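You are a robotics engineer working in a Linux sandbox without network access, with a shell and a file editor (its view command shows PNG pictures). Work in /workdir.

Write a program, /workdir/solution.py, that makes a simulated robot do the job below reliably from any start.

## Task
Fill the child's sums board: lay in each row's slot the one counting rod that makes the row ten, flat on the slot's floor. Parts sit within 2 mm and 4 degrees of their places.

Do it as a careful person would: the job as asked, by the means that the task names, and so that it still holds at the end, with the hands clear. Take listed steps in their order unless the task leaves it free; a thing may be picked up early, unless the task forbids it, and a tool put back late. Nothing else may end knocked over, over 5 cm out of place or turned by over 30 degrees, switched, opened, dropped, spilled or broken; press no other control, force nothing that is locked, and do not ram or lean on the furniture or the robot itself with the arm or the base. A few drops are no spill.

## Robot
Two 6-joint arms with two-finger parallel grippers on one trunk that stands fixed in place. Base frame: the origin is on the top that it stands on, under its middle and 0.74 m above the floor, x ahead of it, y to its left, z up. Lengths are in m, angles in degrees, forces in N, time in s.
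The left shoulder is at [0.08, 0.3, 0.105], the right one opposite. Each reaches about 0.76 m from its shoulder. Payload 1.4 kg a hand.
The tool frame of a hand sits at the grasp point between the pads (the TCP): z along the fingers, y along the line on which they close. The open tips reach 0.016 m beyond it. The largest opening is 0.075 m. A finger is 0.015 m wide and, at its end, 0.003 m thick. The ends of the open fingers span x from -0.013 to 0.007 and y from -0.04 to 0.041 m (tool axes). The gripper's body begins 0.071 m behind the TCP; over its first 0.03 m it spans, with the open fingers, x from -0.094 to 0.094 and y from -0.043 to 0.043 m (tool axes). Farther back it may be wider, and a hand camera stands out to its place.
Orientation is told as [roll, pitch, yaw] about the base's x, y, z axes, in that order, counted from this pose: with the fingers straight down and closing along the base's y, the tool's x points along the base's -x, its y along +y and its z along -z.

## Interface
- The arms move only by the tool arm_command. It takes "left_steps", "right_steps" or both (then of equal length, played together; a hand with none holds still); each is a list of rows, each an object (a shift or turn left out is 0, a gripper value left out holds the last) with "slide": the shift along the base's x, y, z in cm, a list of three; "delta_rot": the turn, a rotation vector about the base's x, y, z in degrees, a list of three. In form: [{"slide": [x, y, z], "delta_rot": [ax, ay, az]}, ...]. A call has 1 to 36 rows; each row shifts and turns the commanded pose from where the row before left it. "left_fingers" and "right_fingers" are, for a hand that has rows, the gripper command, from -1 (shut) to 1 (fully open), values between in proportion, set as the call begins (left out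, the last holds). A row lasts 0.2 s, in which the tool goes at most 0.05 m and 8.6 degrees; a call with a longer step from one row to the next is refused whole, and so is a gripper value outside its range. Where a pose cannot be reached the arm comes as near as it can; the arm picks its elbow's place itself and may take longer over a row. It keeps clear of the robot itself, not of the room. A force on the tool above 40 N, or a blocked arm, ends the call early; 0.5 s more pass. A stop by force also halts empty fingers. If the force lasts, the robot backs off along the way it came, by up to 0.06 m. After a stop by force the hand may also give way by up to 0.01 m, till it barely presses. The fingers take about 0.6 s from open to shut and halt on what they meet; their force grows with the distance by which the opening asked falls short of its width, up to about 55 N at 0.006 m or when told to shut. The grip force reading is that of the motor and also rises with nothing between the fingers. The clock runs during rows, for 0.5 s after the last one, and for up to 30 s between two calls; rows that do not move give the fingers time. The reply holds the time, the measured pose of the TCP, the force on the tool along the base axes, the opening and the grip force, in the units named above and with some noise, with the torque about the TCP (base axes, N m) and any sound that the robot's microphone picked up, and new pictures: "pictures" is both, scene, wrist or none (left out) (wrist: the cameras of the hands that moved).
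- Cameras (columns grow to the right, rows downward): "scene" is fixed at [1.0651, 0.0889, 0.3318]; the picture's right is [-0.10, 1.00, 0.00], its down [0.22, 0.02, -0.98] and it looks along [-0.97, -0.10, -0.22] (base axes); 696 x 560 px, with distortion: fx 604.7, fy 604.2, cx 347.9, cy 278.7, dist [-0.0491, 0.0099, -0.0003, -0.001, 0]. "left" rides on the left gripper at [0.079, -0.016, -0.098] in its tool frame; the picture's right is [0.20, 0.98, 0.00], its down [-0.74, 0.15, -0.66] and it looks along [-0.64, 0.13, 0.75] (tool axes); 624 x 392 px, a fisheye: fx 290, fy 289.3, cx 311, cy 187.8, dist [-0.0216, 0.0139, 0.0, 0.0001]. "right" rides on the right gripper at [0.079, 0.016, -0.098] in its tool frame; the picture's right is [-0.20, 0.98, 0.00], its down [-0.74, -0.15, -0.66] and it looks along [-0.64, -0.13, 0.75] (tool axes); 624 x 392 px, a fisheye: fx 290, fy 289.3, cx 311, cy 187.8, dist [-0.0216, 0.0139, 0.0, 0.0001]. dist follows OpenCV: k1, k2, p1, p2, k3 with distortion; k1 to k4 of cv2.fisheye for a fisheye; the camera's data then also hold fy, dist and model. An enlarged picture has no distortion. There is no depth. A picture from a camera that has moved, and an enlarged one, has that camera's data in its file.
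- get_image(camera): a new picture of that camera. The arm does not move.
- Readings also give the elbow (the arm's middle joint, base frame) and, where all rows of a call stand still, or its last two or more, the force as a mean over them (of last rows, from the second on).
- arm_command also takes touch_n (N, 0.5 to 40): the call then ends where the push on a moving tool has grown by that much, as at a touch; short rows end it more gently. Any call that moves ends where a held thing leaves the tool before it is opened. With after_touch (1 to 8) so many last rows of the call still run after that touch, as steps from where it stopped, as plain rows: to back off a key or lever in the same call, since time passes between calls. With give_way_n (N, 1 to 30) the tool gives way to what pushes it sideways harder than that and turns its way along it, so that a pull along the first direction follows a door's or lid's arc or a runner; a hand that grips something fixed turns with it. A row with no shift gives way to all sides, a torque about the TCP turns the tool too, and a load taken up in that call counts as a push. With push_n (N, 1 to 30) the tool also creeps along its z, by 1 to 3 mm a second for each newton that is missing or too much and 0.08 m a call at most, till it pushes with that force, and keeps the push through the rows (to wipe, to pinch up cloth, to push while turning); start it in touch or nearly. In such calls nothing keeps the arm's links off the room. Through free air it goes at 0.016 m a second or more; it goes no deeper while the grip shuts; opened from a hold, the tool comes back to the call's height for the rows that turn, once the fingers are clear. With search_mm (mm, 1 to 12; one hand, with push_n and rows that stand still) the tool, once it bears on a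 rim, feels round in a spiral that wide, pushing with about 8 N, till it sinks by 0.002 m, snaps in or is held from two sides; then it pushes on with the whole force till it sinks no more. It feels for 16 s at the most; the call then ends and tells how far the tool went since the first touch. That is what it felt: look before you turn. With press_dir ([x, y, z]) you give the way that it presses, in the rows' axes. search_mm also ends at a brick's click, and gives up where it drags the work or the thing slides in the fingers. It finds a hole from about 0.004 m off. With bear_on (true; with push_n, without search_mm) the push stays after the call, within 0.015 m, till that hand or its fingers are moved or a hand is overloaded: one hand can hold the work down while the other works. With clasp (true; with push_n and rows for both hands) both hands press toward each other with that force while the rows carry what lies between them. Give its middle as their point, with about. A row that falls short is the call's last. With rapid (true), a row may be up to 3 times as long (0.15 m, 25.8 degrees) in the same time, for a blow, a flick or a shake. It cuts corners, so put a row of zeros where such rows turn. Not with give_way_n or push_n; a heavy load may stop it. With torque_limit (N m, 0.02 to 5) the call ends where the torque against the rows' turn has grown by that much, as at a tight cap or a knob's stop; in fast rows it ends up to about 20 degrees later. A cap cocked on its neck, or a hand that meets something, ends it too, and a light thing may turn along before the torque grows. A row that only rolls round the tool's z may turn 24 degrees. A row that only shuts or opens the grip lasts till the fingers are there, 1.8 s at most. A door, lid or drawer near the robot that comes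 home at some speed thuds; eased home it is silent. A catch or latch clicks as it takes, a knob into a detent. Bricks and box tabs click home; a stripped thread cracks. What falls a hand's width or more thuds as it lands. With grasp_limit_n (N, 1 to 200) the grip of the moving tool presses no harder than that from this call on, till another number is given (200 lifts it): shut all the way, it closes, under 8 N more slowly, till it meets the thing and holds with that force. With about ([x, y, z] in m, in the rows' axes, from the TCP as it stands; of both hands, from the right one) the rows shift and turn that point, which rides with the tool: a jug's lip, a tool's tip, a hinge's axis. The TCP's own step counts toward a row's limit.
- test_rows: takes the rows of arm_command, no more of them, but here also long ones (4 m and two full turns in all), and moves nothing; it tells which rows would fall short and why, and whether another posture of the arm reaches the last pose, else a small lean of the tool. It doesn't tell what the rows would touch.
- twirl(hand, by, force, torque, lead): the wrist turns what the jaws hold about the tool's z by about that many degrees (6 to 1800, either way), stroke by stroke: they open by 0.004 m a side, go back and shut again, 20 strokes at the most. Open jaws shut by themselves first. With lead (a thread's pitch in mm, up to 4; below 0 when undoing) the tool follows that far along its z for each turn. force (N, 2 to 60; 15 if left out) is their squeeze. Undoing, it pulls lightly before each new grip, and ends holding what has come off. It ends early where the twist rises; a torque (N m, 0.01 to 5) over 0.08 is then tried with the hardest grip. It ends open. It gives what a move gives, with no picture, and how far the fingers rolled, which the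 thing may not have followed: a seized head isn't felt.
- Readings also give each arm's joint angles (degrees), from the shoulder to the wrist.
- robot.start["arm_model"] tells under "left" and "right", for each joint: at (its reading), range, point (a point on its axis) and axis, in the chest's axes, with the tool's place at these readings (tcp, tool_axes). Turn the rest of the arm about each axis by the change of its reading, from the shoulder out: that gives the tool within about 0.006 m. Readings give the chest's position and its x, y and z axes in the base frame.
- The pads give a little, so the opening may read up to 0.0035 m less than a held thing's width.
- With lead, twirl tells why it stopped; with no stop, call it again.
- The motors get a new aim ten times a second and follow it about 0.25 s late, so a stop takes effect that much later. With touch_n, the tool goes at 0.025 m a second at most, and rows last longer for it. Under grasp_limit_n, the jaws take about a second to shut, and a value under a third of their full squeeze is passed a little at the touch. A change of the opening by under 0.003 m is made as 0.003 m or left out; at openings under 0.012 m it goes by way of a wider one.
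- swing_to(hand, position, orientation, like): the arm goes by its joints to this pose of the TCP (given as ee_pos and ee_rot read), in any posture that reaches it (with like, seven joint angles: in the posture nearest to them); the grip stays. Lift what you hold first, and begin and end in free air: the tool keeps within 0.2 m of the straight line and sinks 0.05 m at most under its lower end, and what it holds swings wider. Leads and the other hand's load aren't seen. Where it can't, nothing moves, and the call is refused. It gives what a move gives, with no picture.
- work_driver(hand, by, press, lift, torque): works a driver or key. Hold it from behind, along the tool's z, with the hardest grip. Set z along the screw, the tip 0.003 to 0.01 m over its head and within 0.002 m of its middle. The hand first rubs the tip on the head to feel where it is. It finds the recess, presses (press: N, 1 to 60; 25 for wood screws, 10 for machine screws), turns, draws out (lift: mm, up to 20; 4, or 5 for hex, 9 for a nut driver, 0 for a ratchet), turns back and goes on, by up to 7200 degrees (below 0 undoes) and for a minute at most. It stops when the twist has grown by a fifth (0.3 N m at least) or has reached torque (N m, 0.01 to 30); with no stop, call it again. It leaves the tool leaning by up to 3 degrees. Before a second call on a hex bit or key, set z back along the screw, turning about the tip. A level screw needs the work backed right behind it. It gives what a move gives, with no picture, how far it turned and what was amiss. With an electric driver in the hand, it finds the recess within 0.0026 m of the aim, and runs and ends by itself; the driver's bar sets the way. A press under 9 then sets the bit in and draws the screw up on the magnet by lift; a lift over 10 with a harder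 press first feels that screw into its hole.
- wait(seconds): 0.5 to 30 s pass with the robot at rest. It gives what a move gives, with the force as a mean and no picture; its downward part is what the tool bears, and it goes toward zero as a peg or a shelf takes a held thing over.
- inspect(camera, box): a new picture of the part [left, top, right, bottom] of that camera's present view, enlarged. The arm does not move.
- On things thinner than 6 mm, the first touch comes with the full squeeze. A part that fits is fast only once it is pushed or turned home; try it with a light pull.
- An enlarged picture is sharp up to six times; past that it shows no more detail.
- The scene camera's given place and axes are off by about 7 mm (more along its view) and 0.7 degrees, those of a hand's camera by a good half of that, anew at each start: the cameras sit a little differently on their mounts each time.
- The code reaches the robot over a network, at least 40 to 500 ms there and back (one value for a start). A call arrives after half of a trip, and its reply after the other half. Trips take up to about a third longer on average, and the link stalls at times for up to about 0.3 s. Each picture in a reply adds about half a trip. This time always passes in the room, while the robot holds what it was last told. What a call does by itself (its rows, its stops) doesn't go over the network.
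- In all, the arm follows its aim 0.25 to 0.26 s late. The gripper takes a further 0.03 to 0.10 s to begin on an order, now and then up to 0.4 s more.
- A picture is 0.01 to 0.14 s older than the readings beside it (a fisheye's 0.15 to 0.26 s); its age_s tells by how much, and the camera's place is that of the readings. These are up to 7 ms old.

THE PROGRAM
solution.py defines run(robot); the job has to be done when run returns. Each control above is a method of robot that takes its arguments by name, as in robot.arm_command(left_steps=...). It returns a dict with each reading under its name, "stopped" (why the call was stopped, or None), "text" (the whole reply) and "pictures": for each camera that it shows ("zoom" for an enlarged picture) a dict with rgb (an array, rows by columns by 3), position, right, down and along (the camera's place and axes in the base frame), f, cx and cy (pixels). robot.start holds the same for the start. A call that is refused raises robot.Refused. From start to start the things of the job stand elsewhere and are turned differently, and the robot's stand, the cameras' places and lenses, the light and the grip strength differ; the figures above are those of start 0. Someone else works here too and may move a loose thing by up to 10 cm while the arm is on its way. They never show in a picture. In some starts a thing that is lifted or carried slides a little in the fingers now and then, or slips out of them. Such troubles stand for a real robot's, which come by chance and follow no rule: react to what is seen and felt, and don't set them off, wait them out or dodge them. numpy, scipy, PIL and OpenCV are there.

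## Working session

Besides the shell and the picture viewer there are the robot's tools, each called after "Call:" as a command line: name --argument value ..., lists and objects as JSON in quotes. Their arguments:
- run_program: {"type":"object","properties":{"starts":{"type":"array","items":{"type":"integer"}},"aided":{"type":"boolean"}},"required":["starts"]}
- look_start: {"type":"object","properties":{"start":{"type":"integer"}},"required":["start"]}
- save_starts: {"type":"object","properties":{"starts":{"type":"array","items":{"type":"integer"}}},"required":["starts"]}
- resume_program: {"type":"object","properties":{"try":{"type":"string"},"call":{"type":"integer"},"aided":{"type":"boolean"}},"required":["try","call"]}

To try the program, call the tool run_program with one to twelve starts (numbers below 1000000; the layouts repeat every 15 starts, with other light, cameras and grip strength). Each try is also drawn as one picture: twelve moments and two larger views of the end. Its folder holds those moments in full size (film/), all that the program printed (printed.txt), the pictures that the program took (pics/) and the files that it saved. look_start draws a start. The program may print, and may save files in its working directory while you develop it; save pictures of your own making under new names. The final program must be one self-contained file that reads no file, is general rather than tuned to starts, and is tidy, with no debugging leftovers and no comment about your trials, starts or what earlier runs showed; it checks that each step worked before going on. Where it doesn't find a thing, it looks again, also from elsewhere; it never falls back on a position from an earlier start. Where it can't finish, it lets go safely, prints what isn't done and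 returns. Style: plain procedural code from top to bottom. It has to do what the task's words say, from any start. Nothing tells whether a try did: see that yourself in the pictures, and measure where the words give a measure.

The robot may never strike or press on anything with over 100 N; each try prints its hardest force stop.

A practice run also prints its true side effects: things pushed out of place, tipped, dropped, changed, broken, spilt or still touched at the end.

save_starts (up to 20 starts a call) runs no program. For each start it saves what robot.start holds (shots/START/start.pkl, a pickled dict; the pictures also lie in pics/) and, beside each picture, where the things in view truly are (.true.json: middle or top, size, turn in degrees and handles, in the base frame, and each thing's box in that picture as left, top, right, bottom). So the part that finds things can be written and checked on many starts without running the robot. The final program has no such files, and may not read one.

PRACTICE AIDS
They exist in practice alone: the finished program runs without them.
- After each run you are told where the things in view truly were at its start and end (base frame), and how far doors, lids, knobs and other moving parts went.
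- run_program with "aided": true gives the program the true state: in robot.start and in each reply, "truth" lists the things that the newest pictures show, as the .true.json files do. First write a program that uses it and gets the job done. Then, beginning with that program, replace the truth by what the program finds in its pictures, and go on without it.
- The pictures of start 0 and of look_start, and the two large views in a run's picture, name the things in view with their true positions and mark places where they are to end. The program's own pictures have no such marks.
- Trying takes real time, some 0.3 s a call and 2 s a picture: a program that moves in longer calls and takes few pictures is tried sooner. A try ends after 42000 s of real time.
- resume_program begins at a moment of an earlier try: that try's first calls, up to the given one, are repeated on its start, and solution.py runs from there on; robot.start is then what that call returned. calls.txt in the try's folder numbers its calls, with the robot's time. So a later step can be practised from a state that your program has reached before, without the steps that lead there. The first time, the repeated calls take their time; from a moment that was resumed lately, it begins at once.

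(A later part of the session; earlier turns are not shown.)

```bash
cd /workdir && cat src/f_job.py
```

```text
# ---------------------------------------------------------------- taking a rod

def holds_rod(arm):
    return UNIT - 0.0045 < arm.opening < UNIT + 0.003


def squared(held):
    """A rod's pose in the tool's frame once the pads have centred and squared it."""
    pitch = np.degrees(np.arctan2(held[2, 0], held[0, 0]))
    return pose((0, -pitch, 0), (held[0, 3], 0, held[2, 3])) @ pose(FINGERS_DOWN)


def see_held_rod(view, size, held):
    """The rod's pose in the tool's frame: as it was, unless this picture shows that it has slid or
    swung in the fingers."""
    tool = view.camera @ inverse(true_mount(view.arm))
    kept = fit_rod(view, size, tool @ held, [0.3, 0.3, 0.5, 0.002, 0.001, 0.001])
    slides = [turned_about((0, pitch, 0), (0, 0, 0.011)) @ pose(shift=(0, 0, drop))
              for drop, pitch in product((-0.002, 0.002, 0.006), (0, -6, 6, -12, 12))]
    slid = best_of(fit_rod(view, size, tool @ slide @ held, [0.5, 2, 0.5, 0.003, 0.001, 0.0015]) for slide in slides)
    if slid is None:
        return held
    numeral_moved = not -0.0045 < (find_numeral(view, size, tool @ held, 0.01) or 0) < 0.003
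    swung = (abs(turn_of(inverse(tool @ held) @ slid.pose)[1]) > 2 + 15 / size
             and slid.share > 0.75 and slid.whole and (kept is None or slid.score > 3 * kept.score))
    return squared(inverse(tool) @ slid.pose) if numeral_moved or swung else held


def rise(arm, height=HOVER, aside=(0, 0), opening=None, picture=False):
    target = pose(shift=(*aside, height)) @ true_tool(arm, arm.q)
    q = within_reach(arm, target, q=arm.q)
    return glide(arm, target if q is None else true_tool(arm, q), 0.012, opening, picture)


def others_moved(job, view, size):
    """Bring the board and the other loose rods up to date, and tell whether any rod has moved."""
    board_in(job, view, False)
    moved = False
    for other in sorted(set(job.rods) - {size}):
        fit = see_loose_rod(job, view, other, False)
        if fit and fit.share > 0.8 and fit.marks >= 2 and far_apart(fit.pose, job.rods[other], 180):
            job.rods[other], moved = fit.pose, True
    return moved


def follow_rod(job, view, size, close=False):
    """Bring the rod's pose up to date. Returns whether it lies about as it was taken to lie.
    From close by, the hand's shadow may hide its edges, so then it is only sharpened if it can be."""
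    before, fit = job.rods[size], None
    if close:
        fit = fit_rod(view, size, before, [0.3, 0.5, 1, 0.002, 0.002, 0.001], known_boxes(job, size), (0.003, 0.002, 0.0012))
    fit = fit or see_loose_rod(job, view, size)
    if fit:
        job.rods[size] = turned_like(fit.pose, before, size)
        if size in job.blank_faces and fit.pose[2, 2] > 0.8 and find_numeral(view, size, fit.pose, 0.004) is not None:
            del job.blank_faces[size]
            return False
    elif not close:
        job.lost[size] = job.rods.pop(size)
    return size in job.rods and not far_apart(before, job.rods[size])


def reach_down(job, size, choice):
    """Bring the open fingers down round the rod, step by step with a picture after each."""
    arm, tips = choice.arm, (0, 0, TIP_REACH)
    for back, leeway in ((0.022, 0), (0, 1), (0, 1.2), (0, 1.5), (0, 1.5)):
        q = within_reach(arm, job.rods[size] @ choice.taking @ pose(shift=(0, 0, -back)), 30 if back else 6, arm.q, 3)
        reply = None if q is None else glide(arm, true_tool(arm, q), 0.008 if back else 0.005, picture=True)
        if reply is None or reply["stopped"] or not follow_rod(job, view_from(arm, reply), size, True):
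            return False
        miss = np.abs(apply(inverse(job.rods[size]) @ true_tool(arm, arm.q), tips) - apply(choice.taking, tips))
        if np.all(miss < leeway * np.array([0.004, 0.004, 0.0018])):
            return True
        if not back and miss.max() > 0.007:
            return False
    return False


def take_rod(job, size, choice):
    """Pick a rod up with the chosen grip and note its pose in the hand. Returns whether that worked."""
    arm = choice.arm
    reply = travel(job, arm, choice.hover, opening=choice.opening, picture=True)
    if not reply["stopped"]:
        view = view_from(arm, reply)
        moved = others_moved(job, view, size)
        if (not follow_rod(job, view, size) or moved) and size in job.rods:
            return False
        if size not in job.rods:
            job.empty_places.append((size, job.lost[size]))
    if not reply["stopped"] and size in job.rods and reach_down(job, size, choice):
        held = inverse(true_tool(arm, arm.q)) @ job.rods[size] @ choice.turn
        set_fingers(arm, 0)
        if holds_rod(arm):
            choice.source = job.rods.pop(size) @ choice.turn
            choice.held = see_held_rod(view_from(arm, rise(arm, picture=True)), size, squared(held))
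            return True
    job.failed_grips[size].append(choice)
    set_fingers(arm, choice.opening)
    rise(arm)
    return False


# ---------------------------------------------------------------- laying it down

def carry(job, size, choice, place):
    """Take the held rod through the air to a pose. Returns the reply, or None where that failed."""
    arm = choice.arm
    q = within_reach(arm, place @ inverse(choice.held), margin=3)
    if q is None or not holds_rod(arm):
        return None
    reply = travel(job, arm, q, with_load(size, choice.held), picture=True)
    return None if reply["stopped"] else reply


def line_up(job, size, choice):
    """Bring the rod's low corner just over its slot, checking rod and board in each picture.
    Returns the board's pose as seen from there, or None."""
    arm, way, planned = choice.arm, choice.way, job.board
    reply = carry(job, size, choice, tipped_pose(planned, size, way, (*AIM[:2], 30)))
    for attempt in range(6):
        if reply is None or reply["stopped"] or not holds_rod(arm):
            return None
        view = view_from(arm, reply)
        choice.held = see_held_rod(view, size, choice.held)
        board = board_in(job, view, True, {size: true_tool(arm, arm.q) @ choice.held})
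        if board is None or far_apart(planned, job.board):
            return None
        aim = tipped_pose(board, size, way, AIM)
        miss = six_numbers(inverse(aim) @ true_tool(arm, arm.q) @ choice.held)
        if np.all(np.abs(miss) < AIM_TOLERANCE * max(1, attempt / 3)):
            return board
        if within_reach(arm, aim @ inverse(choice.held), 0, arm.q, 2) is None:
            return None
        reply = glide(arm, aim @ inverse(choice.held), 0.005, picture=True)
    return None


def put_in(job, size, choice, board, effort):
    """Work the rod into its slot, and tell whether both its ends have gone down into it."""
    arm = choice.arm
    stations = insertion_stations(board, size, choice.way, choice.held, effort)
    if any(within_reach(arm, target, 0, arm.q, 2) is None for target, _, _ in stations):
        return False
    reply = bear(arm, stations)
    job.doubt[34:, 34:] += np.diag(np.square(BOARD_SLIDE))
    if reply["stopped"] or not holds_rod(arm):
        return False
    rod = inverse(slot_pose(board, size)) @ true_tool(arm, arm.q) @ choice.held
    if apply(rod, np.outer((-1, 1), (size * UNIT / 2, 0, 0)))[:, 2].max() < 0.003:
        return True
    view = view_from(arm, reply)
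    board = board_in(job, view, False, {size: slot_pose(board, size)})
    return board is not None and is_seated(job, view, board, size)


def let_go(arm):
    """Open the fingers no wider than the gaps between rods allow, draw them back and lift the hand.
    Where one finger is under the rod, they go out level so as not to lift it."""
    set_fingers(arm, TIGHT_OPENING)
    tool = true_tool(arm, arm.q)
    back = -0.03 * tool[:3, 2]
    rise(arm, back[2] if abs(tool[2, 1]) < 0.7 else -0.002, back[:2])
    return view_from(arm, rise(arm, 0.03, opening=PICK_OPENING, picture=True))


def lay_rod(job, size, choice):
    """Lay the held rod in its slot and check it there. Returns whether it has left the hand so."""
    arm = choice.arm
    for effort in (1.0, 1.0, 1.15, 1.3):
        board = line_up(job, size, choice)
        if board is not None and put_in(job, size, choice, board, effort):
            view = let_go(arm)
            job.done.add(size)
            board = board_in(job, view, True)
            if board is None or not is_seated(job, view, board, size):
                inspect_slots(job, [size])
            return True
        if not holds_rod(arm):
            break
        rise(arm, 0.03)
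    return False


def set_down(job, size, choice):
    """Put the held rod on a free spot of the table, else back where it lay, to take it anew.
    Where it has slipped out of the fingers, note where to look for it."""
    arm = choice.arm
    if holds_rod(arm):
        for spot in (choose_spot(job, size, choice, laying_ways(job, size)), choice.source):
            reply = None if spot is None else carry(job, size, choice, raised(spot, HOVER))
            if reply and holds_rod(arm):
                choice.held = see_held_rod(view_from(arm, reply), size, choice.held)
                q = within_reach(arm, raised(spot, -0.002) @ inverse(choice.held), q=arm.q, margin=2)
                if q is not None:
                    glide(arm, true_tool(arm, q), 0.006)
                    break
    if holds_rod(arm):
        height = height_under(size, true_tool(arm, arm.q) @ choice.held)
        if height > 0.004:
            rise(arm, -height)
    rod = true_tool(arm, arm.q) @ choice.held
    job.rods[size] = top_up(rod, size)
    if not holds_rod(arm):
        job.blank_faces[size] = []
    elif size in job.blank_faces:
        job.blank_faces[size] = apply(inverse(job.rods[size]) @ rod @ inverse(choice.turn), [*job.blank_faces[size], (0, 0, 1)])
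    follow_rod(job, let_go(arm), size)


# ---------------------------------------------------------------- the job

def next_rod(job, tries):
    """The size of the rod to work on next, or None: first what lies or may lie on the board or on
    another rod, then from the longest to the shortest. Stubborn rods are put off, and so are those
    that have to be rolled over, which takes a clear table. A rod whose slot is blocked has to wait."""
    def on_table(size):
        return size in job.rods and job.rods[size][2, 3] < UNIT / 2 + 0.005

    def rank(size):
        return tries[size] // TRIES_IN_A_ROW, on_table(size), on_table(size) and size in job.blank_faces, -size

    return min((size for size in NAMES if size not in job.done and tries[size] < MOST_TRIES
                and not (on_table(size) and is_blocked(job, size))), key=rank, default=None)


def work_on(job, size):
    """One try at getting a rod into its slot. Returns whether it was found where a hand can take it."""
    choice = choose_grip(job, size)
    if choice is None:
        find_rods(job, [size], near=job.rods.get(size, job.lost.get(size, job.board)))
        choice = choose_grip(job, size)
    if choice and take_rod(job, size, choice) and not (choice.way and lay_rod(job, size, choice)):
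        stuck = choice.way and holds_rod(choice.arm)
        set_down(job, size, choice)
        if stuck:
            job.failed_grips[size].append(choice)
            find_board(job)
    return choice is not None


def run(robot):
    job, unchecked = make_job(robot), set()
    views = find_board(job)
    job.home = job.board
    if job.board is not None:
        find_rods(job, list(NAMES), views)
        tries = dict.fromkeys(NAMES, 0)
        while size := next_rod(job, tries):
            if tries[size] >= NUMERAL_TRIES:
                job.blank_faces.pop(size, None)
            tries[size] += 1 if work_on(job, size) else TRIES_IN_A_ROW
            if next_rod(job, tries) is None:
                unchecked = inspect_slots(job, job.done)
    park(job)
    if job.board is None:
        print("The sums board was not found.")
    for size, name in NAMES.items():
        if size not in job.done:
            print(f"Not done: the {name} rod is not in row {10 - size}.")
        elif size in unchecked:
            print(f"The {name} rod was laid in row {10 - size}, but could not be checked at the end.")
    if len(job.done - unchecked) == len(NAMES):
        print("All ten rods were seen lying in their slots.")
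```

```bash
cd /workdir && cat src/c1_view.py src/c2_board.py
```

```text
# ---------------------------------------------------------------- pictures

def project(lens, points):
    """Pixels of points that are given in a camera's axes."""
    x, y, z = np.moveaxis(np.asarray(points, float), -1, 0)
    radius = np.maximum(np.hypot(x, y), 1e-12)
    k = lens["dist"]
    if lens["model"] == "fisheye":
        angle = np.arctan2(radius, z)
        scale = angle * np.polyval([k[3], k[2], k[1], k[0], 1], angle ** 2) / radius
    else:
        slope = np.minimum(radius / np.maximum(z, 1e-6), 1.5)
        scale = slope * np.polyval([k[4], k[1], k[0], 1], slope ** 2) / radius
    return np.stack([lens["f"] * x * scale + lens["cx"], lens["fy"] * y * scale + lens["cy"]], -1)


def rays(lens, pixels):
    """Directions of pixels in a camera's axes."""
    flat = (np.asarray(pixels, float) - (lens["cx"], lens["cy"])) / (lens["f"], lens["fy"])
    radius = np.maximum(np.linalg.norm(flat, axis=-1, keepdims=True), 1e-9)
    angles = np.linspace(0, 1.5 if lens["model"] == "fisheye" else 0.9, 200)
    table = project(lens, np.c_[np.sin(angles), 0 * angles, np.cos(angles)])[:, 0]
    angle = np.interp(radius, (table - lens["cx"]) / lens["f"], angles)
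    return np.concatenate([flat / radius * np.sin(angle), np.cos(angle)], -1)


def on_plane(view, pixels, height):
    """Where the rays of pixels meet a level plane."""
    direction = rays(view.lens, pixels) @ view.camera[:3, :3].T
    return view.camera[:3, 3] + direction * (height - view.camera[2, 3]) / np.minimum(direction[..., 2:], -1e-3)


def camera_pose(picture):
    axes = np.array([picture["right"], picture["down"], picture["along"]]).T
    return pose(Rotation.from_matrix(axes).as_matrix(), picture["position"])


def chroma(rgb):
    """Red and blue against green, as logarithms: a colour apart from its brightness."""
    logs = np.log(np.maximum(rgb, 0) + 6)
    return np.stack([logs[..., 0] - logs[..., 1], logs[..., 2] - logs[..., 1]], -1)


def without_cast(rgb):
    """The picture with its commonest near-grey colour made grey."""
    sample = cv2.resize(rgb, None, fx=0.25, fy=0.25, interpolation=cv2.INTER_AREA).reshape(-1, 3)
    tints = chroma(sample[(sample.min(1) > 35) & (sample.max(1) < 245)])
    cast = np.zeros(2)
    for spread in (0.3, 0.2, 0.12):
        near = tints[np.linalg.norm(tints - cast, axis=1) < spread]
        if len(near) > 50:
            cast = np.median(near, axis=0)
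    return (rgb * np.exp([-cast[0], 0, -cast[1]])).astype(np.float32)


def hand_mask(lens, mount, opening):
    """The pixels of a hand's camera that its own fingers and gripper cover."""
    mask = np.zeros(lens["rgb"].shape[:2], np.uint8)
    parts = [[(x, side * (opening / 2 + y), z) for x, y, z in part] for side in (-1, 1) for part in FINGER_PARTS]
    for part in parts + [GRIPPER_BODY]:
        corners = apply(inverse(mount), part)
        shares = np.linspace(0, 1, 5)[:, None, None, None]
        dense = (corners[:, None] * shares + corners[None] * (1 - shares)).reshape(-1, 3)
        cv2.fillConvexPoly(mask, cv2.convexHull(np.round(project(lens, dense)).astype(np.int32)), 1)
    return cv2.dilate(mask, np.ones((5, 5), np.uint8)) > 0


def make_view(picture, arm=None):
    """A picture with its lens, the best guess of its camera's pose and the pixels that show the room."""
    rgb = without_cast(picture["rgb"])
    rows, columns = np.indices(rgb.shape[:2])
    clear = np.hypot(columns - picture["cx"], rows - picture["cy"]) < (
        295 if picture["model"] == "fisheye" else np.inf)
    clear[:2], clear[-2:], clear[:, :2], clear[:, -2:] = False, False, False, False
    view = Record(rgb=rgb, lens=picture, arm=arm, clear=clear, camera=camera_pose(picture))
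    if arm is not None:
        view.q = arm.q.copy()
        view.camera = true_tool(arm, arm.q) @ true_mount(arm)
        view.clear &= ~hand_mask(picture, true_mount(arm), arm.opening)
    return view


def sample(image, pixels):
    """The picture's values at an array of rows by columns of pixel places."""
    pixels = pixels.astype(np.float32)
    return cv2.remap(image, pixels[..., 0], pixels[..., 1], cv2.INTER_LINEAR)


def is_clear(view, pixels):
    height, width = view.clear.shape
    place = np.round(pixels).astype(int)
    return view.clear[place[..., 1].clip(0, height - 1), place[..., 0].clip(0, width - 1)]


def crossing(box, half, starts, ends):
    """At which shares of their way lines enter and leave a box with this pose and these half sizes."""
    starts, ends = apply(inverse(box), starts), apply(inverse(box), ends)
    near, far = ((side * half - starts) / (ends - starts + 1e-12) for side in (-1, 1))
    return np.minimum(near, far).max(1), np.maximum(near, far).min(1)


def hidden_by(boxes, eye, points):
    """Which points lie behind one of the boxes, as seen from the eye."""
    hidden = np.zeros(len(points), bool)
    for box, half in boxes:
        enter, leave = crossing(box, half, eye, points)
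        hidden |= (enter < leave) & (enter < 0.995) & (leave > 0)
    return hidden


def top_view(view, frame, half, step):
    """The picture redrawn on the frame's xy plane, rows along y, and which of its cells are seen."""
    x, y = np.meshgrid(np.arange(-half[0], half[0] + step / 2, step), np.arange(-half[1], half[1] + step / 2, step))
    pixels = project(view.lens, apply(inverse(view.camera) @ frame, np.stack([x, y, 0 * x], -1)))
    return sample(cv2.GaussianBlur(view.rgb, (0, 0), 0.8), pixels), is_clear(view, pixels)


# ---------------------------------------------------------------- fitting edges

def edge_points(start, end, inward, spacing, inset=0.0015):
    """Points along an edge, each as place, direction of the edge and direction to its inner side."""
    start, end = np.array(start, float), np.array(end, float)
    length = np.linalg.norm(end - start)
    along = (end - start) / length
    return [np.r_[start + along * s, along, inward]
            for s in np.linspace(inset, length - inset, max(3, int(length / spacing)))]


def find_edges(view, thing, edges, span, contrast):
    """Search across each edge point of a thing for the strongest step of the expected kind.

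    `contrast` turns the colours outside and inside of each place into a score. Returns the pixels
    found, the edges' normals in the picture, the scores, and which points could be seen at all.
    """
    seen_from = inverse(view.camera) @ thing
    middle, ahead, inner = (project(view.lens, apply(seen_from, edges[:, :3] + 1e-4 * way))
                            for way in (0, edges[:, 3:6], edges[:, 6:9]))
    normal = (ahead - middle)[:, ::-1] * (1, -1)
    normal /= np.linalg.norm(normal, axis=1, keepdims=True) + 1e-12
    pixels_per_metre = ((inner - middle) * normal).sum(1) / 1e-4
    normal *= np.sign(pixels_per_metre)[:, None]
    distance = np.linalg.norm(apply(seen_from, edges[:, :3]), axis=1)
    reach = np.clip(span * view.lens["f"] / distance, 2, 24)
    offsets = np.arange(-np.ceil(reach.max()) - 2, np.ceil(reach.max()) + 2.1, 0.5)
    places = middle[:, None] + normal[:, None] * offsets[None, :, None]
    sideways = normal[:, None, ::-1] * (0.7, -0.7)
    profile = (sample(view.rgb, places + sideways) + sample(view.rgb, places - sideways)) / 2
    outside, inside = (profile[:, :-8] + profile[:, 1:-7]) / 2, (profile[:, 8:] + profile[:, 7:-1]) / 2
    clear = is_clear(view, places)
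    offsets = offsets[4:-4]
    score = contrast(outside, inside) * (clear[:, :-8] & clear[:, 8:]) * (np.abs(offsets) <= reach[:, None])
    index = np.arange(len(edges))
    best = np.argmax(score * (1 - 0.3 * (offsets / reach[:, None]) ** 2), axis=1)

    # The edge's fine place is the middle of the colour change around the best step.
    change = (inside - outside)[index, best]
    window = best[:, None] + np.arange(9)
    slope = np.maximum(np.diff((profile[index[:, None], window] * change[:, None]).sum(2), axis=1), 0) ** 2
    shift = offsets[best] + (slope * (np.arange(8) - 3.5) * 0.5).sum(1) / (slope.sum(1) + 1e-9)
    visible = is_clear(view, middle - 2 * normal) & is_clear(view, middle + 2 * normal)
    return middle + normal * shift[:, None], normal, score[index, best], visible


def fit_pose(view, thing, points, pixels, normals, prior, spread, tolerance):
    """The thing's pose that brings its edge points onto the pixels, each point's miss, and the
    pose's covariance. `spread` tells how far it may lie from the prior, in degrees and metres along
    its own axes."""
    to_camera = inverse(view.camera) @ prior

    def misses(x):
        moved = to_camera @ pose(x[:3], x[3:])
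        return ((project(view.lens, apply(moved, points)) - pixels) * normals).sum(1)

    x = six_numbers(inverse(prior) @ thing)
    steps = np.diag([0.01] * 3 + [1e-5] * 3)
    for _ in range(5):
        miss = misses(x)
        slopes = np.array([(misses(x + step) - miss) / step.sum() for step in steps]).T
        scale = max(tolerance, 1.5 * np.median(np.abs(miss)))
        weight = 1 / (1 + (miss / scale) ** 2) ** 2 / (3 * scale) ** 2
        matrix = slopes.T * weight @ slopes + np.diag(1 / np.square(spread))
        x = x - np.linalg.solve(matrix, slopes.T * weight @ miss + x / np.square(spread))
    return prior @ pose(x[:3], x[3:]), misses(x), np.linalg.inv(matrix)


def best_of(fits):
    return max((fit for fit in fits if fit), key=lambda fit: fit.score, default=None)


def fit_fingers(arm, picture):
    """Correct the camera's place on the hand by where the picture shows the fully open fingers."""
    view = make_view(picture)
    view.camera = arm.mount
    edges = np.array([point for side in (-1, 1) for a, b, inward in FINGER_LINES for point in edge_points(
        *[(x, side * (arm.opening / 2 + y), z) for x, y, z in (a, b)], np.multiply(inward, (1, side, 1)), 0.0015, 0)])

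    def contrast(outside, inside):
        return np.log((outside.mean(-1) + 10) / (inside.mean(-1) + 10)) * (np.ptp(inside, axis=-1) < 30)

    shifts = np.array(list(product(np.linspace(-0.018, 0.018, 25), repeat=3)))
    outside, inside = (sample(view.rgb, project(view.lens, apply(inverse(arm.mount), shifts[:, None] + points)))
                       for points in (edges[::2, :3] + step * edges[::2, 6:9] for step in (-0.0015, 0.0015)))
    hand = pose(shift=shifts[contrast(outside, inside).clip(0, 0.5).sum(1).argmax()])
    for span in (0.003, 0.002, 0.001):
        pixels, normals, score, _ = find_edges(view, hand, edges, span, contrast)
        good = score > 0.2
        if good.mean() < 0.6:
            return
        hand, miss, _ = fit_pose(view, hand, edges[good, :3], pixels[good], normals[good], np.eye(4),
                                 [0.1] * 3 + [0.006] * 3, max(0.5, 500 * span))
    if (np.abs(miss) < 1.2).sum() > 0.75 * len(edges):
        arm.finger_fits.append(apply(inverse(hand), arm.mount[:3, 3]))
        arm.mount = pose(arm.mount[:3, :3], np.median(arm.finger_fits, axis=0))


# ---------------------------------------------------------------- seeing the board

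def board_edges():
    """Edge points of the board. Their last figure is a slot's size, 0 for a square, -1 for the rim."""
    def frame(x0, x1, y0, y1, z, kind, spacing):
        sides = (((x0, y0), (x1, y0), (0, 1)), ((x0, y1), (x1, y1), (0, -1)),
                 ((x0, y0), (x0, y1), (1, 0)), ((x1, y0), (x1, y1), (-1, 0)))
        return [np.r_[point, kind] for a, b, inward in sides
                for point in edge_points(a + (z,), b + (z,), inward + (0,), spacing, 0.003)]

    edges = frame(-BOARD_HALF[0], BOARD_HALF[0], -BOARD_HALF[1], BOARD_HALF[1], BOARD_TOP, -1, 0.006)
    for size in NAMES:
        y, half = (5.5 - size) * ROW_PITCH, UNIT / 2 + SLOT_PLAY
        edges += frame(SLOT_END - size * UNIT - SLOT_PLAY, SLOT_END + SLOT_PLAY, y - half, y + half, BOARD_TOP, size, 0.004)
        for x in FIRST_SQUARE + np.arange(10 - size) * UNIT:
            edges += frame(x - SQUARE_HALF, x + SQUARE_HALF, y - SQUARE_HALF, y + SQUARE_HALF, SQUARE_TOP, 0, 0.005)
    return np.array(edges)


BOARD_EDGES = board_edges()


def warmth(rgb):
    """How far a colour lies toward wood's (about 0.7) and from the squares' blue (about -0.5)."""
    return np.log((np.maximum(rgb[..., 0], 0) + 6) / (np.maximum(rgb[..., 2], 0) + 6))


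def fit_board(view, board, rods, spans):
    """Fit the board, tilt and height included, to its edges. Returns its pose and covariance, the
    share of the visible edge points that agree with it, and a score; or None."""
    prior, eye = board, view.camera[:3, 3]
    places = apply(board, BOARD_EDGES[:, :3])
    sight = apply(inverse(board), eye) - BOARD_EDGES[:, :3]
    distance = np.linalg.norm(sight, axis=1)
    usable = (is_clear(view, project(view.lens, apply(inverse(view.camera), places))) & (sight[:, 2] > 0.22 * distance)
              & ~hidden_by([(rod, rod_half(k) + 0.002) for k, rod in rods.items()], eye, places)
              & ((BOARD_EDGES[:, 9] >= 0) | ((sight * BOARD_EDGES[:, 6:9]).sum(1) > 0)))
    # The narrow gaps between the squares of a row show only from near by.
    gap = 0.0034 * view.lens["f"] / distance * np.hypot(sight[:, 1], sight[:, 2]) / distance
    usable &= (BOARD_EDGES[:, 9] != 0) | (np.abs(BOARD_EDGES[:, 4]) < 0.5) | (gap > 2.5)
    edges = BOARD_EDGES[usable]
    kind = edges[:, 9:10]

    def contrast(outside, inside):
        out, inn = warmth(outside), warmth(inside)
        darker = np.log((outside[..., 1] + 6) / (inside[..., 1] + 6))
        square = (out - inn) * (out > 0.05) * (inn < 0.12) * (inside[..., 2] > 0.9 * outside[..., 2])
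        slot, rim = darker * (out > 0.18) * (inn > 0.25), (inn - out) * (inn > 0.2) * (out < 0.25)
        return np.select([kind == 0, kind > 0], [square, slot], rim)

    if len(edges) < 80:
        return None
    for span in spans:
        pixels, normals, score, visible = find_edges(view, board, edges, span, contrast)
        good = visible & (score > 0.18)
        if good.sum() < 60:
            return None
        board, miss, doubt = fit_pose(view, board, edges[good, :3], pixels[good], normals[good], prior,
                                      [5, 5, 5, 0.03, 0.03, 0.03], max(0.5, 500 * span))
    good[good] = np.abs(miss) < 0.8
    weight = np.where(np.abs(edges[:, 4]) > 0.5, 3.0, 1.0) * visible
    share = weight[good].sum() / weight.sum()
    return Record(pose=board, doubt=doubt, share=share, score=share ** 2 * weight[good].sum())


def board_pattern(x, y, filled):
    """The board's warmth and its slots' darkness at places in its frame, and which of these places
    tell something: those on and just round the board that no rod in a slot covers."""
    size = np.clip(np.round(5.5 - y / ROW_PITCH), 1, 10)
    across = np.abs(y - (5.5 - size) * ROW_PITCH)
    in_row = (x < SLOT_END) & (x > SLOT_END - 10 * UNIT)
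    slot = in_row & (across < UNIT / 2) & (x > SLOT_END - size * UNIT)
    square = in_row & ~slot & (across < SQUARE_HALF) & (np.abs(wrap(x - FIRST_SQUARE, UNIT)) < SQUARE_HALF)
    beyond = np.maximum(np.abs(x) - BOARD_HALF[0], np.abs(y) - BOARD_HALF[1])
    covered = np.isin(size, list(filled)) & (np.abs(x - SLOT_END + size * UNIT / 2) < size * UNIT / 2 + 0.008)
    pattern = np.dstack([0.7 * (beyond < 0) - 1.1 * square, 0.7 * slot]) * ~covered[..., None]
    return pattern.astype(np.float32), ((beyond < 0.012) & ~covered).astype(np.float32)


def board_candidates(view, around, reach, angles, filled):
    """A few poses near a given one at which the board's pattern matches the picture best."""
    step, half = 0.004, 0.224
    rgb, seen = top_view(view, raised(around, BOARD_TOP), (half + reach, half + reach), step)
    warm = np.clip(warmth(rgb), -0.5, 0.7)
    bright = np.log(rgb[..., 1] + 6)
    dark = np.clip(ndimage.grey_closing(bright, size=(7, 7)) - bright, 0, 0.7) * (warm > 0.35)
    shown = (np.dstack([warm, dark]) * seen[..., None]).astype(np.float32)
    x, y = np.meshgrid(*[np.arange(-half, half + step / 2, step)] * 2)
    found = []
    for angle in angles:
        c, s = np.cos(np.radians(angle)), np.sin(np.radians(angle))
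        pattern, telling = board_pattern(c * x + s * y, c * y - s * x, filled)
        pattern = cv2.GaussianBlur(pattern, (0, 0), 0.8)
        score = (2 * cv2.matchTemplate(shown, pattern, cv2.TM_CCORR)
                 - 0.7 * cv2.matchTemplate(seen.astype(np.float32), (pattern ** 2).sum(2), cv2.TM_CCORR)
                 - 0.3 * cv2.matchTemplate((shown ** 2).sum(2), telling, cv2.TM_CCORR))
        peaks = (score == ndimage.maximum_filter(score, 5)) & (score >= score.max() - 0.2 * abs(score.max()))
        found += [(score[i, j], j * step - reach, i * step - reach, angle) for i, j in np.argwhere(peaks)[:50]]
    chosen = []
    for _, x, y, angle in sorted(found, reverse=True):
        if len(chosen) < 6 and all(np.hypot(x - a, y - b) > 0.012 or abs(angle - c) > 8 for a, b, c in chosen):
            chosen.append((x, y, angle))
    return [around @ flat_pose(*place) for place in chosen]


def see_board(job, view, expected, search, carried=()):
    """The fit of the board to this picture, or None. Without an expected pose it is sought all over
    the table, and with `search` also near that pose. Its pattern repeats, so the best fit is also
    held against those that lie one square or one row off."""
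    def best_from(guesses):
        spans = (0.007,) * search + (0.005, 0.003, 0.002, 0.001)
        return best_of(fit_board(view, guess, {**known_rods(job, guess), **dict(carried)}, spans) for guess in guesses)

    if expected is None:
        fit = best_from(board_candidates(view, flat_pose(0.28, 0, 0), 0.44, range(0, 360, 5), job.done))
    elif search:
        fit = best_from([expected @ flat_pose(x, y, 0) for x, y in product((0, -0.009, 0.009), repeat=2)]
                        + board_candidates(view, expected, 0.12, range(-32, 33, 4), job.done))
    else:
        fit = best_from([expected])
    if fit:
        steps = ((1, 0), (-1, 0), (0, 1), (0, -1), (1, 1), (-1, -1))
        other = best_from(fit.pose @ flat_pose(x * UNIT, y * ROW_PITCH, 0) for x, y in steps)
        fit = other if other and other.score > 1.1 * fit.score else fit
    return fit if fit and fit.share > (0.6 if search else 0.78) else None


# ---------------------------------------------------------------- calibrating on the board

ARM_SPREAD = [2, 2, 1.5, 2.5, 2, 2.5, 3, 4, 5, 0.5, 0.5, 0.003, 0.003, 0.002, 0.4, 0.4, 0.4]
BOARD_SPREAD = [0.1, 0.1, 30]
BOARD_SLIDE = [0.002, 0.002, 0.4]


def calibrate(job, view, fit):
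    """One step of an iterated Kalman filter over both arms' errors and the board's place.

    Returns False, and changes nothing, where the picture does not agree with what is known.
    """
    seen = inverse(view.camera) @ fit.pose
    first = 17 * job.arms.index(view.arm)
    before = job.state.copy()

    def miss():
        camera = true_tool(view.arm, view.q) @ true_mount(view.arm)
        return six_numbers(inverse(flat_pose(*job.state[34:])) @ camera @ seen)

    for _ in range(3):
        now, slopes = miss(), np.zeros((6, 37))
        for i in [*range(first, first + 17), 34, 35, 36]:
            job.state[i] += 1e-4
            slopes[:, i] = (miss() - now) / 1e-4
            job.state[i] -= 1e-4
        joints = slopes[:, first:first + 6]
        noise = fit.doubt + 0.1 ** 2 * joints @ joints.T + np.diag(np.square([0.1] * 3 + [0.0004] * 3))
        expected = slopes @ job.doubt @ slopes.T + noise
        surprise = slopes @ (job.state - before) - now
        gain = job.doubt @ slopes.T @ np.linalg.inv(expected)
        job.state[:] = before + gain @ surprise
    if surprise @ np.linalg.solve(expected, surprise) > 60:
        job.state[:] = before
        return False
    job.doubt -= gain @ expected @ gain.T
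    job.board = flat_pose(*job.state[34:])
    moved = true_tool(view.arm, view.q) @ true_mount(view.arm) @ inverse(view.camera)
    view.camera, fit.pose = moved @ view.camera, moved @ fit.pose
    return True


def forget_board(job, guess):
    """Start the board's place anew from a rough pose."""
    job.state[34:] = guess[0, 3], guess[1, 3], heading(guess[:3, 0])
    job.doubt[34:], job.doubt[:, 34:] = 0, 0
    job.doubt[34:, 34:] = np.diag(np.square(BOARD_SPREAD))
    job.board = flat_pose(*job.state[34:])


def make_job(robot):
    state = np.zeros(37)
    arms = [make_arm(robot, "left", state[:17]), make_arm(robot, "right", state[17:34])]
    for arm in arms:
        arm.errors[6:11] = 1.0, 0.0, 9.0, 0.0, -0.6
        fit_fingers(arm, robot.start["pictures"][arm.name])
        arm.open_view = make_view(robot.start["pictures"][arm.name], arm)
    return Record(robot=robot, arms=arms, state=state, doubt=np.diag(np.square(ARM_SPREAD * 2 + BOARD_SPREAD)),
                  board=None, home=None, rods={}, done=set(), lost={}, empty_places=[], blank_faces={},
                  failed_grips={size: [] for size in NAMES})


def board_in(job, view, needed, carried=()):
    """The board's pose as this picture shows it, or None. If it is needed and is not where it was,
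    it is sought near by."""
    for search in (False, True)[:1 + needed]:
        fit = see_board(job, view, job.board, search, carried)
        if fit and calibrate(job, view, fit):
            return fit.pose
    if needed and fit and fit.score > 250:
        forget_board(job, fit.pose)
        for _ in range(3):
            if calibrate(job, view, fit):
                return fit.pose
            own = np.repeat([arm is view.arm for arm in job.arms], 17)
            job.doubt[:34, :34] += np.diag(np.square(ARM_SPREAD * 2) * own / 10)
    return None
```

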